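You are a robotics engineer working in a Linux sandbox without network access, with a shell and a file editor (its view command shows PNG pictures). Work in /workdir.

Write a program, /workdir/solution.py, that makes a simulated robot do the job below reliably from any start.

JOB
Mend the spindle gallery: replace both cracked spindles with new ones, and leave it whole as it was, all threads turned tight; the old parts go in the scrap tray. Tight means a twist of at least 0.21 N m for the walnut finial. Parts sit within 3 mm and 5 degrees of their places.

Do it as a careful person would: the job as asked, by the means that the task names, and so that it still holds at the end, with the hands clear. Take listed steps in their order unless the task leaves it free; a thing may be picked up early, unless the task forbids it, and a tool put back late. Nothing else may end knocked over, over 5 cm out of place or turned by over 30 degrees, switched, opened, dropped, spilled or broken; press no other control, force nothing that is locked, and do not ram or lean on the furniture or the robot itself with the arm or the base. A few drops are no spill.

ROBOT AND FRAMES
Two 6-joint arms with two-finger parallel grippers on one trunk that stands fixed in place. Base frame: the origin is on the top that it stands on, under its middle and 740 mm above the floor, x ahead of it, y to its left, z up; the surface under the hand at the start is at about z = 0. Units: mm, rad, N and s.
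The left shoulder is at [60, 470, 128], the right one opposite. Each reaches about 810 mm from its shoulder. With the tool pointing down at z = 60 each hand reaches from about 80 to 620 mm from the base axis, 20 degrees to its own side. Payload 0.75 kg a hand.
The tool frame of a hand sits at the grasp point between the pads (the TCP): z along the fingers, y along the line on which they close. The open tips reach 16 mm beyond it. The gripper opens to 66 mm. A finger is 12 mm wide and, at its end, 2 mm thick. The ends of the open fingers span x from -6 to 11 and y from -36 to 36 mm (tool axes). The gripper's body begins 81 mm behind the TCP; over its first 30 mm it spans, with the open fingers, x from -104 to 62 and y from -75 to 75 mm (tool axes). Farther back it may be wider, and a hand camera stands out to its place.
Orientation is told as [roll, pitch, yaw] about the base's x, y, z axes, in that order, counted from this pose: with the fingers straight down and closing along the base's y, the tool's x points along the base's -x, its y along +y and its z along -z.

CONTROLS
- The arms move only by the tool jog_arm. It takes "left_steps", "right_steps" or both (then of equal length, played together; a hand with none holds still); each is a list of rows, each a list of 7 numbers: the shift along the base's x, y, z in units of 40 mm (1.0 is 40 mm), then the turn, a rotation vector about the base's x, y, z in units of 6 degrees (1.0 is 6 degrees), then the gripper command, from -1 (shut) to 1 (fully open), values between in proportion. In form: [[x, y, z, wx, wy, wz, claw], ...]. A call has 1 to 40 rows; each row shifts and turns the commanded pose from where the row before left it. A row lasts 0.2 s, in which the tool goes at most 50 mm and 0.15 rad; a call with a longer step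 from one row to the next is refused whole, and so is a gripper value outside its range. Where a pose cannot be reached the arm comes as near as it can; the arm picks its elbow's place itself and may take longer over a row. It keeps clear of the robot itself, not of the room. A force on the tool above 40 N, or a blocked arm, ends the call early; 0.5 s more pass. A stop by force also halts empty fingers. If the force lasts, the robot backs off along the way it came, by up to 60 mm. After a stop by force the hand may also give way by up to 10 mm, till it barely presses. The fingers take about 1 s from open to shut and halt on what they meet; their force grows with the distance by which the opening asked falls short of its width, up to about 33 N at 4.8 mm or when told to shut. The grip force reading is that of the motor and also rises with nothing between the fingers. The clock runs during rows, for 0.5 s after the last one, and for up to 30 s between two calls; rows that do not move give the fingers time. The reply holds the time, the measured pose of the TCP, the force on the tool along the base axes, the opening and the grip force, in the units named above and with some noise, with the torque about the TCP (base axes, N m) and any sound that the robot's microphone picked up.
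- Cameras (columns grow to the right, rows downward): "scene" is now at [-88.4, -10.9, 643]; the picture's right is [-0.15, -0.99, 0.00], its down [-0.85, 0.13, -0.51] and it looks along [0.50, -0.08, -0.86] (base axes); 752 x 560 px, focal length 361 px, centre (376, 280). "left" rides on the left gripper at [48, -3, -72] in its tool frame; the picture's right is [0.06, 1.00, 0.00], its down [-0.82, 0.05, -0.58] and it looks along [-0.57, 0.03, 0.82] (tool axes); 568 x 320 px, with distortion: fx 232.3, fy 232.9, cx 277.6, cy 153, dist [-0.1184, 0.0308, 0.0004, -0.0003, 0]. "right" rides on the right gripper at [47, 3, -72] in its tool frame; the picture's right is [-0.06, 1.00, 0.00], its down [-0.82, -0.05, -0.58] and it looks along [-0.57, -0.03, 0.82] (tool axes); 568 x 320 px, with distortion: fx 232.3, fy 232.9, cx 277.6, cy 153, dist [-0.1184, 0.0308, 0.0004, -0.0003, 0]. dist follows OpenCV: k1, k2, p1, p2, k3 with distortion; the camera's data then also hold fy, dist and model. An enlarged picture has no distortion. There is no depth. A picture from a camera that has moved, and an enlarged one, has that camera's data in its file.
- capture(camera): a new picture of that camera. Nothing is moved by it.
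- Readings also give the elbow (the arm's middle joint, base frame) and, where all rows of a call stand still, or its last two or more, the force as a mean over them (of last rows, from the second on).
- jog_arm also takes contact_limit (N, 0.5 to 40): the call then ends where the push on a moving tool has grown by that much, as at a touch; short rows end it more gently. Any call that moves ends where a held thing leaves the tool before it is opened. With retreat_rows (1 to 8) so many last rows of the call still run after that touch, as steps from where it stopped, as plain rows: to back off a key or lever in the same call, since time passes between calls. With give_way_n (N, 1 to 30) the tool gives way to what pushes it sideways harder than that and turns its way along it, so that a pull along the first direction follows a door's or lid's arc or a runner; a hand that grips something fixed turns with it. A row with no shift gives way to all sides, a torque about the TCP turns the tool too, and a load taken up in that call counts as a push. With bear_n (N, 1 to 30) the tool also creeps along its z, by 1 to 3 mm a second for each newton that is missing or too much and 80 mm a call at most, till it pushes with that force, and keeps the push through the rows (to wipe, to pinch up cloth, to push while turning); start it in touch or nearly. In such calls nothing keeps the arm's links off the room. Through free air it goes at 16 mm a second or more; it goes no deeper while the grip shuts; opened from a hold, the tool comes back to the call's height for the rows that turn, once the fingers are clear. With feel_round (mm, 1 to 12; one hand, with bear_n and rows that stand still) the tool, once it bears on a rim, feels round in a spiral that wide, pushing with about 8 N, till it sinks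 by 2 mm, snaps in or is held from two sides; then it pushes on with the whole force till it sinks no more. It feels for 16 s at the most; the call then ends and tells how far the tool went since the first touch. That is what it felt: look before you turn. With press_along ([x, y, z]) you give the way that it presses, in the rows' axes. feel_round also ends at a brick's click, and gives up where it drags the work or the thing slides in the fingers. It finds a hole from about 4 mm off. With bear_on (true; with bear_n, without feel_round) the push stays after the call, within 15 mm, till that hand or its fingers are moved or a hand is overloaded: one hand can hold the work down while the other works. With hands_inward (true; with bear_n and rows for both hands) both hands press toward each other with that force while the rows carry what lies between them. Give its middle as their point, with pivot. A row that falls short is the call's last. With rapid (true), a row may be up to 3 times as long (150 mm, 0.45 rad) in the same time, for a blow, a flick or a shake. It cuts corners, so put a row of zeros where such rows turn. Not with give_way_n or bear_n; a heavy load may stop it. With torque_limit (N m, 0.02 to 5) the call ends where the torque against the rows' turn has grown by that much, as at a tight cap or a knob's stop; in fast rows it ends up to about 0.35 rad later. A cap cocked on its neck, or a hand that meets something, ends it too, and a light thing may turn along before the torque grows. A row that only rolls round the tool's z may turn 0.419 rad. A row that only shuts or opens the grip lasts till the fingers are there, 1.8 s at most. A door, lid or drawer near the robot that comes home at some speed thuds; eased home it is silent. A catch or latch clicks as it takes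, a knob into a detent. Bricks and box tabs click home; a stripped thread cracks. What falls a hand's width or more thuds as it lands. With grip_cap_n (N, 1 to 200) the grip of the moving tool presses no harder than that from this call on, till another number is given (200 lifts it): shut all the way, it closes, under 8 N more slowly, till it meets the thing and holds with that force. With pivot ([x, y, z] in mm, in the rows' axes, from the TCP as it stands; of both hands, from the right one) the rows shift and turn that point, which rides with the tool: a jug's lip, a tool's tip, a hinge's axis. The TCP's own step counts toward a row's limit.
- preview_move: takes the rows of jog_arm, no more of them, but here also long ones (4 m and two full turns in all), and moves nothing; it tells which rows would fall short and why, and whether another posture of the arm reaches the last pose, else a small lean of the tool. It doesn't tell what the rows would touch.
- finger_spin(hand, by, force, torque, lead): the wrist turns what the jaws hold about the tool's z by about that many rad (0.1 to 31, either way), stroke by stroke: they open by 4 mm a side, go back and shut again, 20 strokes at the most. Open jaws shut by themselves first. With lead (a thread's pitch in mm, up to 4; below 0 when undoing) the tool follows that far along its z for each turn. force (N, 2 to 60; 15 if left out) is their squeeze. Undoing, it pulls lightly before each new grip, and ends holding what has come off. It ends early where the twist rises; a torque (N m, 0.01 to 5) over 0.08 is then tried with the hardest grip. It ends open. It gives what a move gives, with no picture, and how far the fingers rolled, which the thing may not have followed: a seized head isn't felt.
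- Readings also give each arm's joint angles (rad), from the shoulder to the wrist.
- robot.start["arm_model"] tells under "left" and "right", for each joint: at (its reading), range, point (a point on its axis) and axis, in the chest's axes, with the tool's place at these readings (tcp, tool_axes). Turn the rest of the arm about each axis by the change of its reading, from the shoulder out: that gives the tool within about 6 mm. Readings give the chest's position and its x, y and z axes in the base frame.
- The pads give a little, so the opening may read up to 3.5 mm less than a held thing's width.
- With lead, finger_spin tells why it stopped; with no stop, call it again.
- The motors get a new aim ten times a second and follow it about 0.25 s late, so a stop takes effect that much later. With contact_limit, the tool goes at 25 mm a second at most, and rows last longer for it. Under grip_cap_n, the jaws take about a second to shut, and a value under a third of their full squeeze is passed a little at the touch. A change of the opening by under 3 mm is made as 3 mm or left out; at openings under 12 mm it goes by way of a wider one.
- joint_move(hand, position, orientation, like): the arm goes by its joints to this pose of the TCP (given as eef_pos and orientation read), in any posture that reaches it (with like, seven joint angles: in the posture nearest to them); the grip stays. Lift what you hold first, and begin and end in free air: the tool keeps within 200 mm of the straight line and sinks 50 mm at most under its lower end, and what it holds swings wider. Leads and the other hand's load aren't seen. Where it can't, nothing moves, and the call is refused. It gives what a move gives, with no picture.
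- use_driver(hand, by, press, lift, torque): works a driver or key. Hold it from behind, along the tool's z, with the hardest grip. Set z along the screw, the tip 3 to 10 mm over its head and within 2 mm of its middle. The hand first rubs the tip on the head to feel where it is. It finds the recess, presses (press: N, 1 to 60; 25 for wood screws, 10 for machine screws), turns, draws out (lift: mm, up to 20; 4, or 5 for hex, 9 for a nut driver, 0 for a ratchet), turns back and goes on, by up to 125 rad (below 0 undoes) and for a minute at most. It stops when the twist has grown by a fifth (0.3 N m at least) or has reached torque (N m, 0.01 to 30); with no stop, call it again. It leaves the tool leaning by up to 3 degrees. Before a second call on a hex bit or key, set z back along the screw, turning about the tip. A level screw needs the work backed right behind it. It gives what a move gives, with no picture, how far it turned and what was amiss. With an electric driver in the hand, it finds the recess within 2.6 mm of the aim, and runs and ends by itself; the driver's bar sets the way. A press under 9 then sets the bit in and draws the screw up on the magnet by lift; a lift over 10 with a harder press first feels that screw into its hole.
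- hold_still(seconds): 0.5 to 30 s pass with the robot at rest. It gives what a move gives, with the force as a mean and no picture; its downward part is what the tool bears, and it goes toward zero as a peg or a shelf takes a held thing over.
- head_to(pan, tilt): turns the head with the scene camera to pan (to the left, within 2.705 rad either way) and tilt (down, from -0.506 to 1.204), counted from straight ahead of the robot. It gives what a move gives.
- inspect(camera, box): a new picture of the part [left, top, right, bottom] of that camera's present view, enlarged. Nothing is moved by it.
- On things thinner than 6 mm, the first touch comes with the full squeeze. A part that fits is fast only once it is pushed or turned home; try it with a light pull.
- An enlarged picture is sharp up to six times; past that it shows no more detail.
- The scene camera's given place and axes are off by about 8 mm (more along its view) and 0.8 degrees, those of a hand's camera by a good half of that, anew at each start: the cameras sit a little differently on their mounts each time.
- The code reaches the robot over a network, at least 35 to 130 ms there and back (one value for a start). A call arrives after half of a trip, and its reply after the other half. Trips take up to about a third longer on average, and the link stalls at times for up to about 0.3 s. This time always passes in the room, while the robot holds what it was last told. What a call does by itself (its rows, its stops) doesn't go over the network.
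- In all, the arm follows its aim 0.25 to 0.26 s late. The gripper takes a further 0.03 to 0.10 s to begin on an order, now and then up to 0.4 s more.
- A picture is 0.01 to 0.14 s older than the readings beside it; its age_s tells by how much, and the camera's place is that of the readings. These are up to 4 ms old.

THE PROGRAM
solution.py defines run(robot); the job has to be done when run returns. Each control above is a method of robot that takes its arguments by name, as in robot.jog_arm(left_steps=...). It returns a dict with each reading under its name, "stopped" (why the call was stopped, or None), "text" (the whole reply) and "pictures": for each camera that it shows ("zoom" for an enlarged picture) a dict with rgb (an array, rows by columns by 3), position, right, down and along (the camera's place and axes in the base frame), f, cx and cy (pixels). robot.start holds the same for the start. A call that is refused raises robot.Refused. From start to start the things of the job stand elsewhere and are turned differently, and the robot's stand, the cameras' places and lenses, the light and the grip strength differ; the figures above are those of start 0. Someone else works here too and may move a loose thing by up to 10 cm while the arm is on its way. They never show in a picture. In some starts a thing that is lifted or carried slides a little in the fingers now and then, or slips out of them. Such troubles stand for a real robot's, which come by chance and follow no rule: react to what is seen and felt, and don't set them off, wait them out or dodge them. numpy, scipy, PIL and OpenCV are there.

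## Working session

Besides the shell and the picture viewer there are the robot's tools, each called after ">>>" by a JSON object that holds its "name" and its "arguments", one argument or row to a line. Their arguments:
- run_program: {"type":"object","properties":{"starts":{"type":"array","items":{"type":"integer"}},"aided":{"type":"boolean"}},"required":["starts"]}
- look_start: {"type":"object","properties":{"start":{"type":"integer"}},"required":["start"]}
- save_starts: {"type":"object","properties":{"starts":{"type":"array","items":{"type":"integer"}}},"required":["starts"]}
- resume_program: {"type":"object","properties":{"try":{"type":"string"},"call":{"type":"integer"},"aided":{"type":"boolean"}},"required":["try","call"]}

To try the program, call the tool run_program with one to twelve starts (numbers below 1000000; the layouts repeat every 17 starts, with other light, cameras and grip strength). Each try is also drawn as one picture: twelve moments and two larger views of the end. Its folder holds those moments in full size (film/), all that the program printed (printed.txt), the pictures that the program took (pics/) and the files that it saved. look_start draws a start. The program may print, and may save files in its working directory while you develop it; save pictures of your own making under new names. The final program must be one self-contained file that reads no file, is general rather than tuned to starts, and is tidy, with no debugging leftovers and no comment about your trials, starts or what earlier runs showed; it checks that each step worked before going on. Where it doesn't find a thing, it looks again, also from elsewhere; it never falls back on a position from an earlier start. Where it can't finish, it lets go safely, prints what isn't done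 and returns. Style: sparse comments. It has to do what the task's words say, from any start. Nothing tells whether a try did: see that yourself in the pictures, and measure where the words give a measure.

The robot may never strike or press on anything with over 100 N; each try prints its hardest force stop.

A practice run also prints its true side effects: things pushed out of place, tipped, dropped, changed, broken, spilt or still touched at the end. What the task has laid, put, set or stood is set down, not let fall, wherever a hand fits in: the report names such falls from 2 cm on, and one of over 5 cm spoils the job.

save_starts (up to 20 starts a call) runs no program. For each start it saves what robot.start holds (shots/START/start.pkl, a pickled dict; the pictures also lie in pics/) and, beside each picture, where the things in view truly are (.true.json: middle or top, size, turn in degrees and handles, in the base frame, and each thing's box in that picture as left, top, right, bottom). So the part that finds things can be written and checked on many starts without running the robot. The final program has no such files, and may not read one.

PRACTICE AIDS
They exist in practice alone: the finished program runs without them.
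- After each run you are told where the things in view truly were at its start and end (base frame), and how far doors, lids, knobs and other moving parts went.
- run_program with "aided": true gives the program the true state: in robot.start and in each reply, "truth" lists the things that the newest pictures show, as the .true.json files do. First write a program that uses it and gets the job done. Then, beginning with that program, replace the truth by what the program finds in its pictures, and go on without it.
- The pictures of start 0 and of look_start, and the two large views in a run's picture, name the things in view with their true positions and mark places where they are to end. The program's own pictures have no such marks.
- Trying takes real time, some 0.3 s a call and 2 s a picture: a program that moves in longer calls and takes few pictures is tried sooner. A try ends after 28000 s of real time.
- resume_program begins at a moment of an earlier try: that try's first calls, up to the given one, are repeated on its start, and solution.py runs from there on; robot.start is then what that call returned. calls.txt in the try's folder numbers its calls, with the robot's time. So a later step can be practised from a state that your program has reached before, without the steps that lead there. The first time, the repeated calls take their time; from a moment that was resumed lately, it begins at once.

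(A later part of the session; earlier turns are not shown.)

>>> {"name": "run_program", "arguments": {
  "starts": [4],
  "aided": true
}}

```text
start 4: the program ran to its end; ended at 1 s after 10 calls; force stops 0; side effects: none; picture: runs/003_start4/film.png
truly, at the start (base frame, mm): oak rail base middle [196.0, 45.0, 77.0], turned -78.0 degrees; oak spindle middle [170.0, 168.0, 78.0], turned -78.0 degrees; oak spindle middle [141.0, 349.0, 70.0], turned -82.0 degrees; oak spindle middle [187.0, 86.0, 78.0], turned -78.0 degrees; oak spindle middle [147.0, 299.0, 70.0], turned -82.0 degrees; oak spindle middle [214.0, -37.0, 78.0], turned -78.0 degrees; oak spindle middle [223.0, -78.0, 78.0], turned -78.0 degrees; oak handrail middle [196.0, 45.0, 135.0], turned -78.0 degrees; walnut finial middle [196.0, 45.0, 161.0], turned -78.0 degrees; cracked spindle middle [178.0, 127.0, 78.0], turned -78.0 degrees; cracked spindle middle [205.0, 4.0, 78.0], turned -78.0 degrees; scrap tray top [157.0, -280.0, 4.0], turned -128.0 degrees; spindle holder middle [212.0, 333.0, 11.0], turned -82.0 degrees; scrap tray middle [157.0, -280.0, 15.0], turned -128.0 degrees; leaflet middle [451.0, 20.0, 133.0], turned -86.0 degrees; walnut brace middle [283.0, 575.0, 18.0], turned -90.0 degrees
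truly, at the end (base frame, mm): oak rail base middle [196.0, 45.0, 77.0], turned -78.0 degrees; oak spindle middle [170.0, 168.0, 78.0], turned -78.0 degrees; oak spindle middle [141.0, 349.0, 70.0], turned -82.0 degrees; oak spindle middle [187.0, 86.0, 78.0], turned -78.0 degrees; oak spindle middle [147.0, 299.0, 70.0], turned -82.0 degrees; oak spindle middle [214.0, -37.0, 78.0], turned -78.0 degrees; oak spindle middle [223.0, -78.0, 78.0], turned -78.0 degrees; oak handrail middle [196.0, 45.0, 135.0], turned -78.0 degrees; walnut finial middle [196.0, 45.0, 161.0], turned -78.0 degrees; cracked spindle middle [178.0, 127.0, 78.0], turned -78.0 degrees; cracked spindle middle [205.0, 4.0, 78.0], turned -78.0 degrees; scrap tray top [157.0, -280.0, 4.0], turned -128.0 degrees; spindle holder middle [212.0, 333.0, 11.0], turned -82.0 degrees; scrap tray middle [157.0, -280.0, 15.0], turned -128.0 degrees; leaflet middle [451.0, 20.0, 133.0], turned -86.0 degrees; walnut brace middle [283.0, 575.0, 18.0], turned -90.0 degrees
cx': 1153.0, 'cy': 1120.0, 'age_s': 0.043, 'rgb': (560, 752, 3)}
{'position': array([-84.1,  -3.5, 646.7]), 'right': array([-0.0462, -0.9989,  0.    ]), 'down': array([-0.8353,  0.0386, -0.5485]), 'along': array([ 0.5479, -0.0253, -0.8361]), 'f': 2541.5, 'cx': 628.0, 'cy': 1176.0, 'age_s': 0.03, 'rgb': (560, 752, 3)}
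{'position': array([-84.1,  -3.5, 646.7]), 'right': array([-0.0462, -0.9989,  0.    ]), 'down': array([-0.8353,  0.0386, -0.5485]), 'along': array([ 0.5479, -0.0253, -0.8361]), 'f': 2541.5, 'cx': 103.0, 'cy': 1225.0, 'age_s': 0.04, 'rgb': (560, 752, 3)}
{'position': array([-84.1,  -3.5, 646.7]), 'right': array([-0.0462, -0.9989,  0.    ]), 'down': array([-0.8353,  0.0386, -0.5485]), 'along': array([ 0.5479, -0.0253, -0.8361]), 'f': 2541.5, 'cx': 1048.0, 'cy': 595.0, 'age_s': 0.036, 'rgb': (560, 752, 3)}
{'position': array([-84.1,  -3.5, 646.7]), 'right': array([-0.0462, -0.9989,  0.    ]), 'down': array([-0.8353,  0.0386, -0.5485]), 'along': array([ 0.5479, -0.0253, -0.8361]), 'f': 2541.5, 'cx': 558.0, 'cy': 595.0, 'age_s': 0.046, 'rgb': (560, 752, 3)}
{'position': array([-84.1,  -3.5, 646.7]), 'right': array([-0.0462, -0.9989,  0.    ]), 'down': array([-0.8353,  0.0386, -0.5485]), 'along': array([ 0.5479, -0.0253, -0.8361]), 'f': 2541.5, 'cx': 68.0, 'cy': 630.0, 'age_s': 0.032, 'rgb': (560, 752, 3)}
{'position': array([-84.1,  -3.5, 646.7]), 'right': array([-0.0462, -0.9989,  0.    ]), 'down': array([-0.8353,  0.0386, -0.5485]), 'along': array([ 0.5479, -0.0253, -0.8361]), 'f': 1241.0, 'cx': 533.2, 'cy': 109.1, 'age_s': 0.018, 'rgb': (560, 752, 3)}
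{'position': array([-84.1,  -3.5, 646.7]), 'right': array([-0.0462, -0.9989,  0.    ]), 'down': array([-0.8353,  0.0386, -0.5485]), 'along': array([ 0.5479, -0.0253, -0.8361]), 'f': 1694.3, 'cx': 1314.0, 'cy': 0.0, 'age_s': 0.038, 'rgb': (560, 752, 3)}
{'position': array([-84.1,  -3.5, 646.7]), 'right': array([-0.0462, -0.9989,  0.    ]), 'down': array([-0.8353,  0.0386, -0.5485]), 'along': array([ 0.5479, -0.0253, -0.8361]), 'f': 3900.4, 'cx': 601.6, 'cy': -203.4, 'age_s': 0.035, 'rgb': (560, 752, 3)}
{'position': array([-84.1,  -3.5, 646.7]), 'right': array([-0.0462, -0.9989,  0.    ]), 'down': array([-0.8353,  0.0386, -0.5485]), 'along': array([ 0.5479, -0.0253, -0.8361]), 'f': 3388.6, 'cx': 1132.0, 'cy': -280.0, 'age_s': 0.021, 'rgb': (560, 752, 3)}
9.33 times; it has an f, cx and cy of its own
dict_keys(['stopped', 'text', '9.33 times; it has an f, cx and cy of its own', 'truth', 'pictures'])
```

```bash
cd /workdir && ls -R runs/003_start4 | head -60; head -c 1500 runs/003_start4/printed.txt; cat runs/003_start4/calls.txt
cat > mont.py <<'EOF'
import sys
from PIL import Image
def mont(files,out,cols=3,scale=1.0):
    ims=[Image.open(f).convert('RGB') for f in files]
    ims=[im.resize((int(im.width*scale),int(im.height*scale)),Image.LANCZOS) for im in ims]
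    w=max(i.width for i in ims);h=max(i.height for i in ims)
    rows=(len(ims)+cols-1)//cols
    W=Image.new('RGB',(w*cols,h*rows))
    for i,im in enumerate(ims): W.paste(im,((i%cols)*w,(i//cols)*h))
    W.save(out)
if __name__=='__main__':
    mont(sys.argv[4:],sys.argv[1],int(sys.argv[2]),float(sys.argv[3]))
EOF
python3 mont.py pics/a.png 3 0.8 $(ls runs/003_start4/pics/*zoom*.png | head -6); python3 mont.py pics/b.png 2 1 $(ls runs/003_start4/pics/*zoom*.png | tail -4)
```

```text
runs/003_start4:
calls.txt
film
film.png
pics
printed.txt
solution.py

runs/003_start4/film:
00_0s.png
01_0s.png
02_0s.png
03_0s.png
04_0s.png
05_0s.png
06_1s.png
07_1s.png
08_1s.png
09_1s.png
10_1s.png
11_1s.png

runs/003_start4/pics:
000_left.json
000_left.png
000_right.json
000_right.png
000_scene.json
000_scene.png
001_zoom.json
001_zoom.png
002_zoom.json
002_zoom.png
003_zoom.json
003_zoom.png
004_zoom.json
004_zoom.png
005_zoom.json
005_zoom.png
006_zoom.json
006_zoom.png
007_zoom.json
007_zoom.png
008_zoom.json
008_zoom.png
009_zoom.json
009_zoom.png
010_zoom.json
010_zoom.png
['Refused', 'start']
[{'name': 'oak rail base', 'centre': [196.0, 45.0, 77.0], 'size': [300.0, 96.0, 154.0], 'yaw': -78.0, 'tilt': 0, 'foot_top_z': [0.0, 154.0]}, {'name': 'oak spindle', 'centre': [170.0, 168.0, 78.0], 'size': [19.0, 19.0, 116.0], 'yaw': -78.0, 'tilt': 0, 'foot_top_z': [20.0, 136.0]}, {'name': 'oak spindle', 'centre': [141.0, 349.0, 70.0], 'size': [19.0, 19.0, 116.0], 'yaw': -82.0, 'tilt': 0, 'foot_top_z': [12.0, 128.0]}, {'name': 'oak spindle', 'centre': [187.0, 86.0, 78.0], 'size': [19.0, 19.0, 116.0], 'yaw': -78.0, 'tilt': 0, 'foot_top_z': [20.0, 136.0]}, {'name': 'oak spindle', 'centre': [147.0, 299.0, 70.0], 'size': [19.0, 19.0, 116.0], 'yaw': -82.0, 'tilt': 0, 'foot_top_z': [12.0, 128.0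]}, {'name': 'oak spindle', 'centre': [214.0, -37.0, 78.0], 'size': [19.0, 19.0, 116.0], 'yaw': -78.0, 'tilt': 0, 'foot_top_z': [20.0, 136.0]}, {'name': 'oak spindle', 'centre': [223.0, -78.0, 78.0], 'size': [19.0, 19.0, 116.0], 'yaw': -78.0, 'tilt': 0, 'foot_top_z': [20.0, 136.0]}, {'name': 'oak handrail', 'cent1 0.1 s inspect
2 0.2 s inspect
3 0.3 s inspect
4 0.4 s inspect
5 0.6 s inspect
6 0.7 s inspect
7 0.8 s inspect
8 0.9 s inspect
9 1.0 s inspect
10 1.2 s inspect
```

View /workdir/pics/a.png

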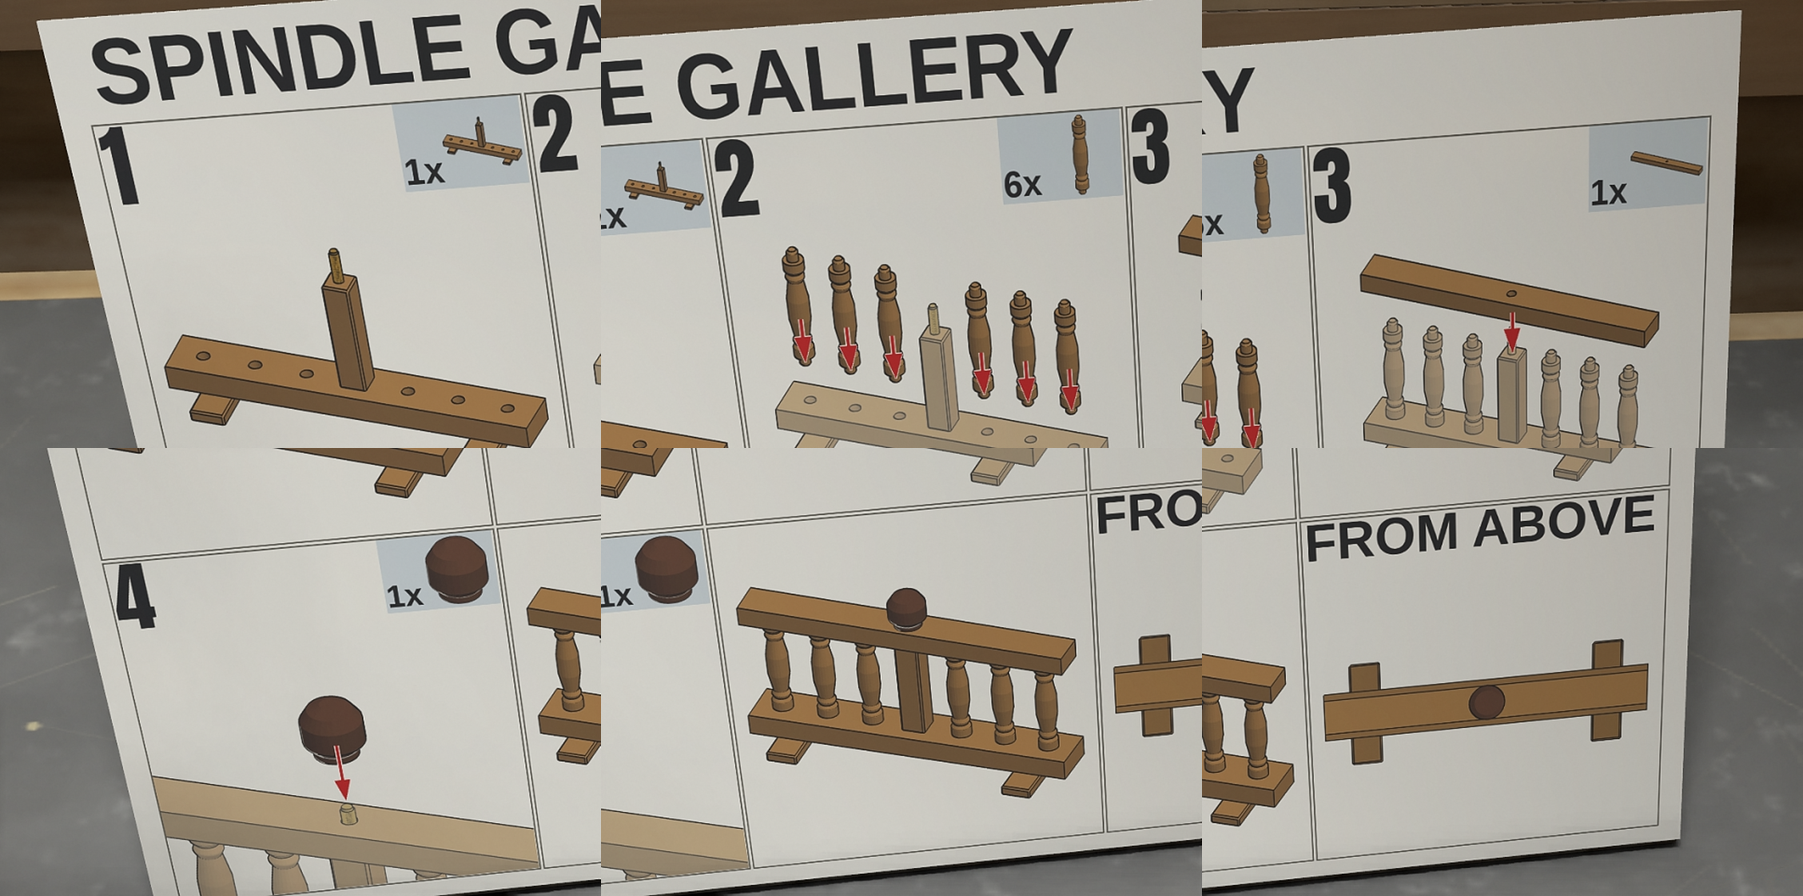

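View /workdir/pics/b.png

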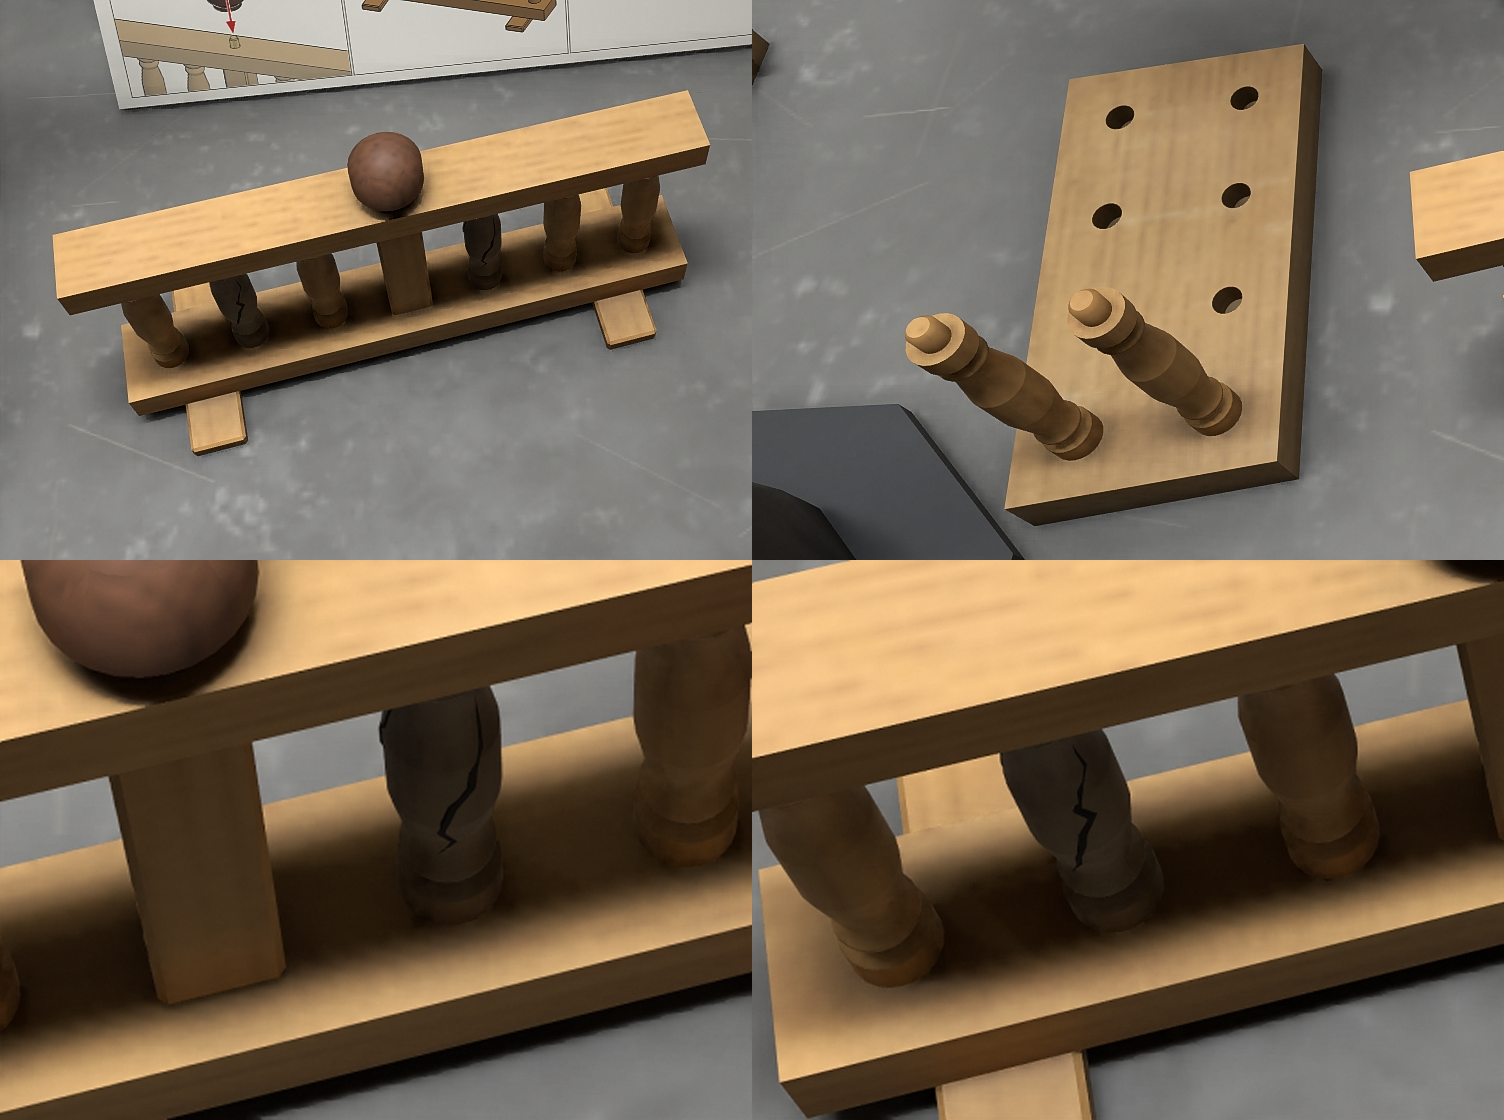

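```bash
cd /workdir && cat > solution.py <<'EOF'
import numpy as np, time
from scipy.spatial.transform import Rotation as Rot
R0=np.diag([-1.,1,-1])
def pose(r,h):
    return np.array(r[h+'_eef_pos']), Rot.from_euler('xyz',r[h+'_orientation']).as_matrix()@R0
def run(robot):
    r=robot.start
    def show(tag,r,h='right'):
        print(tag,r['t'],r[h+'_eef_pos'],r[h+'_orientation'],r[h+'_force'],r[h+'_torque'],r[h+'_joint angles'],r['stopped'],list(r['pictures']), round(time.time()-t0,1))
    t0=time.time()
    show('start',r)
    for i in range(2):
        r=robot.jog_arm(right_steps=[[0,0,0,0,0,0,1]]); show('zero',r)
    print(r['text'])
    p,R=pose(r,'right')
    tgt=np.array([200,-60,260.])
    n=12
    d=(tgt-p)/n/40
    r=robot.jog_arm(right_steps=[[*d,0,0,90/6/n,1]]*n); show('go',r)
    r=robot.hold_still(seconds=1); show('hold',r)
    for ax in range(3):
        for s in (1,1,1,1,1,-1,-1,-1,-1,-1,-1,-1,-1,1,1,1):
            d=np.zeros(3); d[ax]=s/40
            r=robot.jog_arm(right_steps=[[*d,0,0,0,1]]); show(f'ax{ax} {s}',r)
    for s in (1,1,1,1,-1,-1,-1,-1,-1,-1):
        r=robot.jog_arm(right_steps=[[0,0,0,0,0,s*0.25/6,1]]); show(f'yaw {s}',r)
    r=robot.capture(camera='right'); show('cap',r) if 't' in r else print(r['text'])
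    print(robot.preview_move(right_steps=[[0,10,0,0,0,0,1]]))
    r=robot.head_to(pan=0,tilt=1.1); print(r['text'], list(r['pictures']))
EOF
```

```text
(no output)
```

>>> {"name": "run_program", "arguments": {
  "starts": [4]
}}

```text
start 4: the program ran to its end; ended at 55 s after 65 calls; force stops 0; side effects: none; picture: runs/004_start4/film.png
truly, at the start (base frame, mm): oak rail base middle [196.0, 45.0, 77.0], turned -78.0 degrees; oak spindle middle [170.0, 168.0, 78.0], turned -78.0 degrees; oak spindle middle [141.0, 349.0, 70.0], turned -82.0 degrees; oak spindle middle [187.0, 86.0, 78.0], turned -78.0 degrees; oak spindle middle [147.0, 299.0, 70.0], turned -82.0 degrees; oak spindle middle [214.0, -37.0, 78.0], turned -78.0 degrees; oak spindle middle [223.0, -78.0, 78.0], turned -78.0 degrees; oak handrail middle [196.0, 45.0, 135.0], turned -78.0 degrees; walnut finial middle [196.0, 45.0, 161.0], turned -78.0 degrees; cracked spindle middle [178.0, 127.0, 78.0], turned -78.0 degrees; cracked spindle middle [205.0, 4.0, 78.0], turned -78.0 degrees; scrap tray top [157.0, -280.0, 4.0], turned -128.0 degrees; spindle holder middle [212.0, 333.0, 11.0], turned -82.0 degrees; scrap tray middle [157.0, -280.0, 15.0], turned -128.0 degrees; leaflet middle [451.0, 20.0, 133.0], turned -86.0 degrees; walnut brace middle [283.0, 575.0, 18.0], turned -90.0 degrees
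truly, at the end (base frame, mm): oak rail base middle [196.0, 45.0, 77.0], turned -78.0 degrees; oak spindle middle [170.0, 168.0, 78.0], turned -78.0 degrees; oak spindle middle [141.0, 349.0, 70.0], turned -82.0 degrees; oak spindle middle [187.0, 86.0, 78.0], turned -78.0 degrees; oak spindle middle [147.0, 299.0, 70.0], turned -82.0 degrees; oak spindle middle [214.0, -37.0, 78.0], turned -78.0 degrees; oak spindle middle [223.0, -78.0, 78.0], turned -78.0 degrees; oak handrail middle [196.0, 45.0, 135.0], turned -78.0 degrees; walnut finial middle [196.0, 45.0, 161.0], turned -78.0 degrees; cracked spindle middle [178.0, 127.0, 78.0], turned -78.0 degrees; cracked spindle middle [205.0, 4.0, 78.0], turned -78.0 degrees; scrap tray top [157.0, -280.0, 4.0], turned -128.0 degrees; leaflet middle [451.0, 20.0, 133.0], turned -86.0 degrees; scrap tray middle [157.0, -280.0, 15.0], turned -128.0 degrees; spindle holder middle [212.0, 333.0, 11.0], turned -82.0 degrees; walnut brace middle [283.0, 575.0, 18.0], turned -90.0 degrees
[1.243, 0.298, 0.0, 1.091, 0.003, 1.775, -0.326] None [] 17.9
yaw 1 47.1 [199.6, -57.5, 252.1] [0.011, 0.019, 1.574] [-0.9, -1.6, -2.4] [0.04, 0.05, -0.01] [1.243, 0.298, 0.0, 1.091, 0.003, 1.775, -0.332] None [] 18.4
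yaw 1 48.0 [199.6, -57.4, 252.2] [0.011, 0.019, 1.576] [-0.8, -2.4, -2.8] [0.07, 0.0, 0.0] [1.243, 0.297, 0.0, 1.091, 0.003, 1.775, -0.332] None [] 18.6
yaw 1 48.8 [199.5, -57.4, 252.1] [0.011, 0.019, 1.581] [0.5, 4.5, 0.8] [-0.07, 0.08, -0.03] [1.243, 0.297, 0.0, 1.091, 0.003, 1.775, -0.339] None [] 18.9
yaw -1 49.6 [199.5, -57.4, 252.1] [0.011, 0.019, 1.581] [-1.3, -2.8, -3.1] [0.08, 0.02, 0.01] [1.243, 0.297, 0.0, 1.091, 0.003, 1.775, -0.339] None [] 19.1
yaw -1 50.4 [199.5, -57.4, 252.2] [0.011, 0.019, 1.581] [1.6, 4.4, 2.7] [-0.04, 0.04, 0.01] [1.243, 0.297, 0.0, 1.091, 0.003, 1.775, -0.339] None [] 19.4
yaw -1 51.2 [199.5, -57.5, 252.2] [0.01, 0.019, 1.576] [1.5, 4.3, 2.0] [-0.06, 0.08, 0.02] [1.243, 0.297, 0.0, 1.091, 0.003, 1.775, -0.333] None [] 19.7
yaw -1 52.0 [199.5, -57.5, 252.2] [0.01, 0.019, 1.571] [-1.0, -2.9, -3.4] [0.08, 0.03, 0.01] [1.243, 0.297, 0.0, 1.091, 0.003, 1.775, -0.328] None [] 20.0
yaw -1 52.8 [199.5, -57.5, 252.3] [0.01, 0.019, 1.566] [2.2, 6.7, 3.6] [-0.09, 0.09, 0.06] [1.243, 0.297, 0.0, 1.091, 0.003, 1.775, -0.321] None [] 20.4
yaw -1 53.7 [199.5, -57.5, 252.3] [0.01, 0.019, 1.564] [2.6, 5.4, 3.6] [-0.11, 0.08, 0.05] [1.243, 0.297, 0.0, 1.091, 0.003, 1.775, -0.321] None [] 20.6
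taken
{'stopped': None, 'text': 'right hand would fall short: row 1 (row 1: the arm is stretched; short by 324.0 mm and 0.0 rad; no clear posture reaches the last pose from here)', 'right hand would fall short': 'row 1 (row 1: the arm is stretched; short by 324.0 mm and 0.0 rad; no clear posture reaches the last pose from here)', 'pictures': {}}
t: 55.0
left_eef_pos: [292.7, 299.8, 354.6]
left_orientation: [0.005, 0.011, 0.0]
left_force: [-0.1, -0.2, -1.3]
left_torque: [0.0, -0.04, 0.02]
left_width: 65.9
left_finger_force: 0.1
left_joint angles: [0.63, -0.143, 0.0, 1.3, 0.002, 1.997, 0.63]
left_elbow: [73.1, 461.1, 433.1]
right_eef_pos: [199.4, -57.6, 252.2]
right_orientation: [0.01, 0.019, 1.566]
right_force: [2.7, 5.2, 2.4]
right_torque: [-0.06, 0.06, 0.03]
right_width: 65.9
right_finger_force: 0.0
right_joint angles: [1.243, 0.297, 0.0, 1.091, 0.003, 1.775, -0.321]
right_elbow: [107.0, -333.1, 397.8]
chest position: [-0.0, 0.0, 127.9]
chest axes: [[1.0, 0.0, 0.0], [0.0, 1.0, 0.0], [0.0, 0.0, 1.0]]
head pan, tilt: [-0.002, 1.098] []
```

```bash
cd /workdir && cat runs/004_start4/printed.txt | cut -c1-220
```

```text
start 0.0 [300.6, -469.9, 326.8] [0.002, 0.005, -0.004] [-0.6, -0.8, 0.2] [0.01, 0.05, 0.04] [0.0, -0.337, 0.0, 1.583, 0.002, 1.901, 0.002] None ['scene', 'right', 'left'] 0.0
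zero 0.8 [300.6, -469.9, 326.8] [0.002, 0.005, -0.002] [0.6, -0.6, -1.6] [0.0, -0.15, 0.02] [0.0, -0.337, 0.0, 1.583, 0.002, 1.901, 0.002] None [] 0.3
zero 1.6 [300.6, -469.9, 326.9] [0.002, 0.005, -0.002] [-0.3, -0.6, -1.2] [0.04, -0.17, -0.02] [0.0, -0.337, 0.0, 1.583, 0.002, 1.901, 0.002] None [] 0.7
t: 1.6
left_eef_pos: [292.4, 299.6, 354.7]
left_orientation: [0.005, 0.007, 0.0]
left_force: [-1.9, 0.7, -2.1]
left_mean force: [-1.47, 0.36, -2.22]
left_torque: [-0.04, -0.14, 0.08]
left_width: 65.9
left_finger_force: 0.1
left_joint angles: [0.632, -0.145, 0.0, 1.302, 0.0, 1.995, 0.63]
left_elbow: [72.1, 461.1, 433.1]
right_eef_pos: [300.6, -469.9, 326.9]
right_orientation: [0.002, 0.005, -0.002]
right_force: [-0.3, -0.6, -1.2]
right_mean force: [-0.36, -0.45, -1.13]
right_torque: [0.04, -0.17, -0.02]
right_width: 65.9
right_finger_force: 0.0
right_joint angles: [0.0, -0.337, 0.0, 1.583, 0.002, 1.901, 0.002]
right_elbow: [16.9, -469.9, 431.0]
right joints allow a turn about the tool's z of: [2.967, -2.967]
chest position: [-0.0, 0.0, 127.9]
chest axes: [[1.0, 0.0, 0.0], [0.0, 1.0, 0.0], [0.0, 0.0, 1.0]]
head pan, tilt: [-0.045, 0.99]
go 4.6 [200.1, -62.3, 256.4] [0.005, 0.007, 1.555] [-3.8, -11.1, -7.7] [0.25, -0.18, -0.04] [1.239, 0.271, 0.0, 1.115, 0.002, 1.763, -0.318] None [] 1.8
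hold 6.2 [199.6, -60.7, 256.4] [0.003, 0.005, 1.559] [-3.8, -11.8, -6.5] [0.22, -0.12, -0.03] [1.241, 0.278, 0.0, 1.107, 0.002, 1.765, -0.318] None [] 2.3
ax0 1 7.1 [199.7, -60.5, 256.5] [0.005, 0.005, 1.56] [-4.4, -12.1, -7.3] [0.29, -0.14, -0.03] [1.241, 0.278, 0.0, 1.105, 0.002, 1.766, -0.321] None [] 2.8
ax0 1 7.9 [200.0, -59.9, 257.6] [0.005, 0.005, 1.562] [-4.6, -11.7, -7.0] [0.27, -0.14, -0.05] [1.241, 0.281, 0.0, 1.098, 0.002, 1.772, -0.323] None [] 3.1
ax0 1 8.7 [200.1, -59.8, 257.7] [0.005, 0.005, 1.562] [-4.1, -11.5, -6.8] [0.24, -0.06, -0.01] [1.241, 0.281, 0.0, 1.096, 0.002, 1.772, -0.323] None [] 3.4
ax0 1 9.5 [200.6, -59.5, 257.7] [0.005, 0.007, 1.564] [-4.8, -12.7, -8.1] [0.27, -0.12, -0.01] [1.239, 0.284, 0.0, 1.091, 0.002, 1.775, -0.325] None [] 3.7
ax0 1 10.3 [201.7, -59.6, 257.9] [0.005, 0.007, 1.564] [-4.4, -10.5, -6.4] [0.26, -0.14, 0.0] [1.237, 0.284, 0.0, 1.091, 0.002, 1.775, -0.326] None [] 4.0
ax0 -1 11.1 [202.1, -59.7, 257.9] [0.005, 0.007, 1.564] [-4.9, -10.4, -5.5] [0.24, -0.13, -0.02] [1.236, 0.284, 0.0, 1.089, 0.002, 1.775, -0.326] None [] 4.3
ax0 -1 12.0 [202.2, -59.7, 258.0] [0.005, 0.007, 1.564] [-2.5, -7.1, -2.5] [0.18, -0.08, -0.04] [1.236, 0.286, 0.0, 1.089, 0.002, 1.775, -0.326] None [] 4.7
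ax0 -1 12.8 [202.2, -59.6, 258.0] [0.005, 0.007, 1.564] [-1.5, -5.1, -1.6] [0.16, -0.1, 0.01] [1.236, 0.286, 0.0, 1.089, 0.002, 1.775, -0.326] None [] 5.2
ax0 -1 13.6 [202.0, -59.6, 257.9] [0.005, 0.007, 1.564] [-0.1, -2.6, -1.1] [0.1, -0.05, -0.04] [1.237, 0.286, 0.0, 1.089, 0.002, 1.775, -0.326] None [] 5.5
ax0 -1 14.4 [200.8, -58.9, 257.7] [0.005, 0.007, 1.564] [0.5, -0.3, 0.5] [0.03, -0.06, -0.01] [1.239, 0.286, 0.0, 1.089, 0.002, 1.775, -0.325] None [] 5.8
ax0 -1 15.2 [200.7, -58.9, 257.6] [0.005, 0.007, 1.564] [0.8, -0.8, 0.9] [0.08, -0.04, 0.03] [1.241, 0.286, 0.0, 1.089, 0.002, 1.775, -0.323] None [] 6.1
ax0 -1 16.1 [199.1, -58.6, 257.3] [0.005, 0.007, 1.564] [0.6, 1.4, 2.4] [0.0, -0.04, -0.02] [1.243, 0.286, 0.0, 1.089, 0.002, 1.775, -0.321] None [] 6.4
ax0 -1 16.9 [198.1, -58.8, 256.3] [0.007, 0.01, 1.564] [2.6, 4.0, 5.0] [-0.14, 0.02, 0.0] [1.246, 0.286, 0.0, 1.093, 0.002, 1.775, -0.319] None [] 6.7
ax0 1 17.7 [198.1, -58.8, 256.2] [0.007, 0.01, 1.564] [-0.3, 0.0, 0.7] [0.07, -0.09, 0.01] [1.246, 0.286, 0.0, 1.093, 0.002, 1.775, -0.318] None [] 7.0
ax0 1 18.5 [198.1, -58.8, 256.1] [0.007, 0.012, 1.564] [-0.7, -1.1, -0.1] [0.05, -0.04, 0.0] [1.246, 0.286, 0.0, 1.093, 0.002, 1.775, -0.319] None [] 7.5
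ax0 1 19.3 [198.1, -58.8, 256.1] [0.007, 0.012, 1.564] [-1.3, -2.8, -1.1] [0.04, -0.04, -0.06] [1.246, 0.286, 0.0, 1.093, 0.003, 1.775, -0.319] None [] 7.8
ax1 1 20.1 [198.2, -58.8, 256.1] [0.007, 0.012, 1.564] [-4.2, -9.3, -5.5] [0.2, -0.1, -0.04] [1.244, 0.286, 0.0, 1.093, 0.003, 1.775, -0.319] None [] 8.1
ax1 1 21.0 [198.8, -58.3, 257.7] [0.005, 0.009, 1.564] [-3.8, -11.3, -7.5] [0.26, -0.14, -0.03] [1.244, 0.286, 0.0, 1.087, 0.003, 1.777, -0.319] None [] 8.4
ax1 1 21.8 [198.8, -57.3, 257.3] [0.005, 0.007, 1.564] [-4.0, -11.5, -8.3] [0.27, -0.14, -0.02] [1.244, 0.29, 0.0, 1.084, 0.003, 1.777, -0.319] None [] 8.8
ax1 1 22.6 [199.2, -56.1, 257.5] [0.005, 0.007, 1.564] [-3.4, -12.0, -7.3] [0.27, -0.1, -0.02] [1.244, 0.295, 0.0, 1.075, 0.003, 1.78, -0.319] None [] 9.1
ax1 1 23.4 [199.6, -55.1, 257.3] [0.005, 0.007, 1.564] [-4.6, -12.8, -8.3] [0.29, -0.13, 0.0] [1.244, 0.3, 0.0, 1.07, 0.003, 1.782, -0.319] None [] 9.3
ax1 -1 24.2 [199.6, -55.0, 257.4] [0.005, 0.007, 1.564] [-1.3, -6.4, -2.2] [0.16, -0.06, -0.01] [1.244, 0.3, 0.0, 1.068, 0.003, 1.782, -0.319] None [] 9.8
ax1 -1 25.1 [199.6, -55.0, 257.3] [0.005, 0.007, 1.564] [0.0, 1.9, 2.3] [0.04, -0.05, 0.02] [1.244, 0.3, 0.0, 1.068, 0.003, 1.782, -0.319] None [] 10.0
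ax1 -1 25.9 [199.5, -55.6, 256.3] [0.007, 0.01, 1.563] [1.3, 5.3, 3.9] [-0.1, 0.0, 0.01] [1.244, 0.3, 0.0, 1.072, 0.003, 1.782, -0.319] None [] 10.3
ax1 -1 26.7 [199.2, -57.0, 253.0] [0.01, 0.019, 1.564] [2.7, 7.8, 5.5] [-0.29, 0.04, 0.0] [1.244, 0.3, 0.0, 1.084, 0.003, 1.78, -0.319] None [] 10.6
ax1 -1 27.5 [199.2, -57.5, 252.0] [0.01, 0.023, 1.564] [2.5, 8.5, 5.7] [-0.23, 0.09, -0.02] [1.244, 0.3, 0.0, 1.087, 0.003, 1.78, -0.321] None [] 10.9
ax1 -1 28.3 [199.2, -57.9, 251.0] [0.012, 0.026, 1.564] [2.8, 10.1, 4.9] [-0.31, 0.08, -0.02] [1.244, 0.3, 0.0, 1.091, 0.003, 1.78, -0.321] None [] 11.2
ax1 -1 29.2 [199.1, -58.3, 249.9] [0.012, 0.028, 1.564] [3.3, 10.4, 6.0] [-0.26, 0.06, -0.04] [1.244, 0.3, 0.0, 1.094, 0.003, 1.778, -0.321] None [] 11.5
ax1 -1 30.0 [199.0, -58.9, 247.7] [0.014, 0.033, 1.564] [4.1, 12.8, 6.1] [-0.31, 0.07, -0.01] [1.243, 0.3, 0.0, 1.103, 0.003, 1.777, -0.321] None [] 11.9
ax1 1 30.8 [199.0, -59.0, 247.7] [0.014, 0.033, 1.564] [1.9, 4.4, -0.2] [-0.2, 0.02, -0.02] [1.243, 0.3, 0.0, 1.103, 0.003, 1.775, -0.321] None [] 12.3
ax1 1 31.6 [199.0, -59.0, 247.9] [0.014, 0.032, 1.564] [-1.6, -3.6, -4.7] [-0.1, 0.08, -0.01] [1.243, 0.298, 0.0, 1.103, 0.003, 1.775, -0.321] None [] 12.6
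ax1 1 32.4 [198.8, -58.8, 248.4] [0.014, 0.032, 1.564] [-1.4, -4.7, -5.1] [-0.08, -0.02, -0.03] [1.243, 0.298, 0.0, 1.101, 0.003, 1.775, -0.321] None [] 12.8
ax2 1 33.2 [199.3, -58.0, 250.1] [0.012, 0.026, 1.564] [-1.2, -2.7, -4.3] [0.15, -0.04, 0.01] [1.243, 0.298, 0.0, 1.096, 0.003, 1.775, -0.321] None [] 13.1
ax2 1 34.1 [199.4, -57.8, 251.6] [0.01, 0.023, 1.564] [-2.7, -7.2, -4.9] [0.28, -0.11, -0.03] [1.243, 0.298, 0.0, 1.091, 0.003, 1.778, -0.321] None [] 13.4
ax2 1 34.9 [199.6, -57.7, 253.7] [0.01, 0.021, 1.564] [-2.3, -6.3, -6.0] [0.3, -0.15, -0.02] [1.243, 0.298, 0.0, 1.084, 0.003, 1.784, -0.321] None [] 13.7
ax2 1 35.7 [199.3, -57.9, 254.6] [0.01, 0.021, 1.564] [-2.0, -7.1, -7.4] [0.31, -0.13, -0.04] [1.243, 0.298, 0.0, 1.082, 0.003, 1.785, -0.321] None [] 14.1
ax2 1 36.5 [199.5, -58.0, 257.0] [0.01, 0.02, 1.564] [-2.9, -8.1, -7.4] [0.3, -0.09, 0.0] [1.243, 0.298, 0.0, 1.073, 0.003, 1.791, -0.321] None [] 14.4
ax2 -1 37.4 [199.6, -58.0, 257.1] [0.01, 0.02, 1.564] [-0.4, 1.6, 1.3] [-0.17, 0.05, -0.03] [1.243, 0.298, 0.0, 1.073, 0.003, 1.791, -0.321] None [] 14.7
ax2 -1 38.2 [199.7, -57.7, 257.0] [0.009, 0.017, 1.563] [1.3, 6.7, 5.1] [-0.28, 0.08, -0.02] [1.243, 0.298, 0.0, 1.073, 0.003, 1.789, -0.321] None [] 14.9
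ax2 -1 39.0 [199.7, -57.7, 256.9] [0.009, 0.017, 1.563] [2.4, 5.5, 4.0] [-0.31, 0.09, 0.01] [1.243, 0.298, 0.0, 1.073, 0.003, 1.789, -0.321] None [] 15.2
ax2 -1 39.8 [199.6, -57.8, 253.6] [0.01, 0.021, 1.564] [3.4, 8.2, 5.5] [-0.29, 0.08, -0.02] [1.243, 0.298, 0.0, 1.084, 0.003, 1.782, -0.321] None [] 15.5
ax2 -1 40.6 [199.6, -57.8, 253.5] [0.01, 0.021, 1.564] [1.7, 8.8, 5.3] [-0.24, 0.08, -0.02] [1.243, 0.298, 0.0, 1.086, 0.003, 1.782, -0.321] None [] 15.8
ax2 -1 41.4 [199.5, -57.9, 250.6] [0.012, 0.024, 1.564] [2.4, 8.1, 5.2] [-0.31, 0.07, -0.01] [1.243, 0.298, 0.0, 1.094, 0.003, 1.775, -0.321] None [] 16.3
ax2 -1 42.2 [199.5, -57.9, 250.2] [0.012, 0.024, 1.564] [2.1, 3.4, 2.0] [-0.22, 0.09, 0.03] [1.243, 0.298, 0.0, 1.096, 0.003, 1.775, -0.321] None [] 16.5
ax2 -1 43.1 [199.6, -57.4, 250.1] [0.011, 0.021, 1.564] [2.9, 7.8, 5.7] [-0.36, 0.08, 0.02] [1.243, 0.298, 0.0, 1.096, 0.003, 1.772, -0.321] None [] 16.8
ax2 1 43.9 [199.6, -57.3, 250.1] [0.011, 0.021, 1.564] [2.7, 8.3, 4.9] [-0.27, 0.08, 0.03] [1.243, 0.298, 0.0, 1.098, 0.003, 1.772, -0.321] None [] 17.1
ax2 1 44.7 [199.5, -57.3, 250.1] [0.011, 0.021, 1.564] [-2.1, -6.6, -5.7] [0.3, -0.09, -0.01] [1.243, 0.298, 0.0, 1.098, 0.003, 1.77, -0.321] None [] 17.4
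ax2 1 45.5 [199.5, -57.5, 251.7] [0.011, 0.021, 1.564] [-2.2, -7.9, -6.2] [0.27, -0.13, -0.02] [1.243, 0.298, 0.0, 1.093, 0.003, 1.775, -0.321] None [] 17.7
yaw 1 46.3 [199.6, -57.5, 252.0] [0.011, 0.019, 1.569] [-1.1, -2.8, -2.0] [0.1, 0.0, -0.03] [1.243, 0.298, 0.0, 1.091, 0.003, 1.775, -0.326] None [] 17.9
yaw 1 47.1 [199.6, -57.5, 252.1] [0.011, 0.019, 1.574] [-0.9, -1.6, -2.4] [0.04, 0.05, -0.01] [1.243, 0.298, 0.0, 1.091, 0.003, 1.775, -0.332] None [] 18.4
yaw 1 48.0 [199.6, -57.4, 252.2] [0.011, 0.019, 1.576] [-0.8, -2.4, -2.8] [0.07, 0.0, 0.0] [1.243, 0.297, 0.0, 1.091, 0.003, 1.775, -0.332] None [] 18.6
yaw 1 48.8 [199.5, -57.4, 252.1] [0.011, 0.019, 1.581] [0.5, 4.5, 0.8] [-0.07, 0.08, -0.03] [1.243, 0.297, 0.0, 1.091, 0.003, 1.775, -0.339] None [] 18.9
yaw -1 49.6 [199.5, -57.4, 252.1] [0.011, 0.019, 1.581] [-1.3, -2.8, -3.1] [0.08, 0.02, 0.01] [1.243, 0.297, 0.0, 1.091, 0.003, 1.775, -0.339] None [] 19.1
yaw -1 50.4 [199.5, -57.4, 252.2] [0.011, 0.019, 1.581] [1.6, 4.4, 2.7] [-0.04, 0.04, 0.01] [1.243, 0.297, 0.0, 1.091, 0.003, 1.775, -0.339] None [] 19.4
yaw -1 51.2 [199.5, -57.5, 252.2] [0.01, 0.019, 1.576] [1.5, 4.3, 2.0] [-0.06, 0.08, 0.02] [1.243, 0.297, 0.0, 1.091, 0.003, 1.775, -0.333] None [] 19.7
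yaw -1 52.0 [199.5, -57.5, 252.2] [0.01, 0.019, 1.571] [-1.0, -2.9, -3.4] [0.08, 0.03, 0.01] [1.243, 0.297, 0.0, 1.091, 0.003, 1.775, -0.328] None [] 20.0
yaw -1 52.8 [199.5, -57.5, 252.3] [0.01, 0.019, 1.566] [2.2, 6.7, 3.6] [-0.09, 0.09, 0.06] [1.243, 0.297, 0.0, 1.091, 0.003, 1.775, -0.321] None [] 20.4
yaw -1 53.7 [199.5, -57.5, 252.3] [0.01, 0.019, 1.564] [2.6, 5.4, 3.6] [-0.11, 0.08, 0.05] [1.243, 0.297, 0.0, 1.091, 0.003, 1.775, -0.321] None [] 20.6
taken
{'stopped': None, 'text': 'right hand would fall short: row 1 (row 1: the arm is stretched; short by 324.0 mm and 0.0 rad; no clear posture reaches the last pose from here)', 'right hand would fall short': 'row 1 (row 1:
t: 55.0
left_eef_pos: [292.7, 299.8, 354.6]
left_orientation: [0.005, 0.011, 0.0]
left_force: [-0.1, -0.2, -1.3]
left_torque: [0.0, -0.04, 0.02]
left_width: 65.9
left_finger_force: 0.1
left_joint angles: [0.63, -0.143, 0.0, 1.3, 0.002, 1.997, 0.63]
left_elbow: [73.1, 461.1, 433.1]
right_eef_pos: [199.4, -57.6, 252.2]
right_orientation: [0.01, 0.019, 1.566]
right_force: [2.7, 5.2, 2.4]
right_torque: [-0.06, 0.06, 0.03]
right_width: 65.9
right_finger_force: 0.0
right_joint angles: [1.243, 0.297, 0.0, 1.091, 0.003, 1.775, -0.321]
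right_elbow: [107.0, -333.1, 397.8]
chest position: [-0.0, 0.0, 127.9]
chest axes: [[1.0, 0.0, 0.0], [0.0, 1.0, 0.0], [0.0, 0.0, 1.0]]
head pan, tilt: [-0.002, 1.098] []
```

```bash
mkdir -p /workdir/dev && cd /workdir && cat > dev/kin.py <<'EOF'
import numpy as np
from scipy.spatial.transform import Rotation as Rot
R0=np.diag([-1.,1,-1])
def rv(v): return Rot.from_rotvec(v).as_matrix()
def lg(R): return Rot.from_matrix(R).as_rotvec()
def T_(R,p):
    T=np.eye(4);T[:3,:3]=R;T[:3,3]=p;return T
def pose(r,h):
    return T_(Rot.from_euler('xyz',r[h+'_orientation']).as_matrix()@R0,r[h+'_eef_pos'])
def tool(p,yaw=0,pitch=0):
    return T_(rv([0,0,yaw])@rv([0,pitch,0])@R0,p)
IDX=[0,1,3,4,5,6]
class Kin:
    def __init__(s,start,h):
        m=start['arm_model'][h]
        s.q0=np.array(m['at'])[IDX]; s.rng=np.array(m['range'])[IDX]
        c=np.array(start['chest position'])
        s.pt=np.array(m['point'])[IDX]+c; s.ax=np.array(m['axis'])[IDX]
        s.ax/=np.linalg.norm(s.ax,axis=1)[:,None]
        s.T0=T_(Rot.from_matrix(np.array(m['tool_axes']).T).as_matrix(),np.array(m['tcp'])+c)
    def fk(s,q,jac=False):
        T=np.eye(4);A=[];P=[]
        for a,p,d in zip(s.ax,s.pt,q-s.q0):
            A.append(T[:3,:3]@a);P.append(T[:3,:3]@p+T[:3,3])
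            R=rv(a*d);T=T@T_(R,p-R@p)
        T=T@s.T0
        if not jac: return T
        A=np.array(A);P=np.array(P)
        return T,np.vstack([np.cross(A,T[:3,3]-P).T,A.T])
    def ik(s,T,q):
        q=np.array(q,float)
        for _ in range(30):
            F,J=s.fk(q,True)
            e=np.r_[T[:3,3]-F[:3,3],200*lg(T[:3,:3]@F[:3,:3].T)]
            if np.abs(e).max()<1e-3: break
            J[3:]*=200
            d=np.linalg.solve(J.T@J+1*np.eye(6),J.T@e)
            q+=d*min(1,0.4/np.abs(d).max())
        return q
def row(A,B,g):
    return [*((B[:3,3]-A[:3,3])/40),*(lg(B[:3,:3]@A[:3,:3].T)/np.radians(6)),g]
def line(A,B,g,step=30,turn=0.12):
    d=B[:3,3]-A[:3,3];w=lg(B[:3,:3]@A[:3,:3].T)
    n=int(max(1,np.ceil(np.linalg.norm(d)/step),np.ceil(np.linalg.norm(w)/turn)))
    return [[*(d/n/40),*(w/n/np.radians(6)),g]]*n
EOF
cat > solution.py <<'EOF'
import sys,pickle,time
sys.path.insert(0,'/workdir/dev')
from kin import *
def run(robot):
    log=[]; r=robot.start
    K={h:Kin(r,h) for h in('left','right')}
    cmd={h:pose(r,h) for h in K}
    def go(h,T,tag,g=1,tail=0,**k):
        rows=line(cmd[h],T,g,**k)+[[0,0,0,0,0,0,g]]*tail
        r=robot.jog_arm(**{h+'_steps':rows}); cmd[h]=T
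        log.append(dict(tag=tag,h=h,cmd=T,r=r)); return r
    def pic(c,tag,box=None):
        t=time.time()
        r=robot.capture(camera=c) if box is None else robot.inspect(camera=c,box=box)
        log.append(dict(tag=tag,cam=c,box=box,r=r)); print(tag,time.time()-t)
    rng=np.random.default_rng(0)
    for h,p,y in (('right',[200,-60,260],1.5),('right',[400,-250,120],0.8)):
        T=tool(p,y); go(h,T,'go',tail=3)
        q=K[h].ik(T,np.array(log[-1]['r'][h+'_joint angles'])[IDX])
        for i in range(40):
            dq=rng.normal(size=6)*np.array([.005,.007,.012,.015,.015,.015])
            go(h,K[h].fk(q+dq),'rand',tail=3)
        for i in range(12):
            qq=q+rng.normal(size=6)*0.01
            amp=np.array([.008,.012,.02,.025,.025,.025])
            rows=[];A=cmd[h]
            n=[8,12,20][i%3]
            for k in range(n+1):
                B=K[h].fk(qq+amp*(1-k/n)*(-1)**k); rows.append(row(A,B,1));A=B
            rows+=[[0,0,0,0,0,0,1]]*3
            r=robot.jog_arm(**{h+'_steps':rows}); cmd[h]=A
            log.append(dict(tag='dither%d'%n,h=h,cmd=A,r=r))
    go('right',tool([300,-250,260],0.8),'go')
    for p,y,pt in (([196,45,260],1.78,0),([196,45,200],1.78,0),([196,45,230],0.2,0),([196,45,230],3.0,0),([196,-60,230],1.78,0),([150,-180,230],1.4,-0.5)):
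        go('right',tool(p,y,pt),'view',tail=3); pic('right','view')
    pic('right','z',[184,0,384,112])
    go('right',tool([300,-250,260],0.8),'go')
    for g in (1,0.5,0,-0.4,-1):
        go('right',cmd['right'],'grip',g=g,tail=3); pic('right','grip')
    for p,y,pt in (([144,324,240],-1.2,0),([144,324,180],-1.2,0),([196,100,240],-1.36,0)):
        go('left',tool(p,y,pt),'view',tail=3); pic('left','view')
    pic('scene','s')
    pickle.dump((robot.start,log),open('log.pkl','wb'))
EOF
```

```text
(no output)
```

>>> {"name": "run_program", "arguments": {
  "starts": [4],
  "aided": true
}}

```text
start 4: the program crashed; ended at 61 s after 42 calls; force stops 0; side effects: none; picture: runs/005_start4/film.png
truly, at the start (base frame, mm): oak rail base middle [196.0, 45.0, 77.0], turned -78.0 degrees; oak spindle middle [170.0, 168.0, 78.0], turned -78.0 degrees; oak spindle middle [141.0, 349.0, 70.0], turned -82.0 degrees; oak spindle middle [187.0, 86.0, 78.0], turned -78.0 degrees; oak spindle middle [147.0, 299.0, 70.0], turned -82.0 degrees; oak spindle middle [214.0, -37.0, 78.0], turned -78.0 degrees; oak spindle middle [223.0, -78.0, 78.0], turned -78.0 degrees; oak handrail middle [196.0, 45.0, 135.0], turned -78.0 degrees; walnut finial middle [196.0, 45.0, 161.0], turned -78.0 degrees; cracked spindle middle [178.0, 127.0, 78.0], turned -78.0 degrees; cracked spindle middle [205.0, 4.0, 78.0], turned -78.0 degrees; scrap tray top [157.0, -280.0, 4.0], turned -128.0 degrees; spindle holder middle [212.0, 333.0, 11.0], turned -82.0 degrees; scrap tray middle [157.0, -280.0, 15.0], turned -128.0 degrees; leaflet middle [451.0, 20.0, 133.0], turned -86.0 degrees; walnut brace middle [283.0, 575.0, 18.0], turned -90.0 degrees
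truly, at the end (base frame, mm): oak rail base middle [196.0, 45.0, 77.0], turned -78.0 degrees; oak spindle middle [170.0, 168.0, 78.0], turned -78.0 degrees; oak spindle middle [141.0, 349.0, 70.0], turned -82.0 degrees; oak spindle middle [187.0, 86.0, 78.0], turned -78.0 degrees; oak spindle middle [147.0, 299.0, 70.0], turned -82.0 degrees; oak spindle middle [214.0, -37.0, 78.0], turned -78.0 degrees; oak spindle middle [223.0, -78.0, 78.0], turned -78.0 degrees; oak handrail middle [196.0, 45.0, 135.0], turned -78.0 degrees; walnut finial middle [196.0, 45.0, 161.0], turned -78.0 degrees; cracked spindle middle [178.0, 127.0, 78.0], turned -78.0 degrees; cracked spindle middle [205.0, 4.0, 78.0], turned -78.0 degrees; scrap tray top [157.0, -280.0, 4.0], turned -128.0 degrees; leaflet middle [451.0, 20.0, 133.0], turned -86.0 degrees; scrap tray middle [157.0, -280.0, 15.0], turned -128.0 degrees; spindle holder middle [212.0, 333.0, 11.0], turned -82.0 degrees; walnut brace middle [283.0, 575.0, 18.0], turned -90.0 degrees
Traceback (most recent call last):
  File "solution.py", line 31, in run
    r=robot.jog_arm(**{h+'_steps':rows}); cmd[h]=A
Refused: row 1 steps farther than a row can; nothing moved
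```

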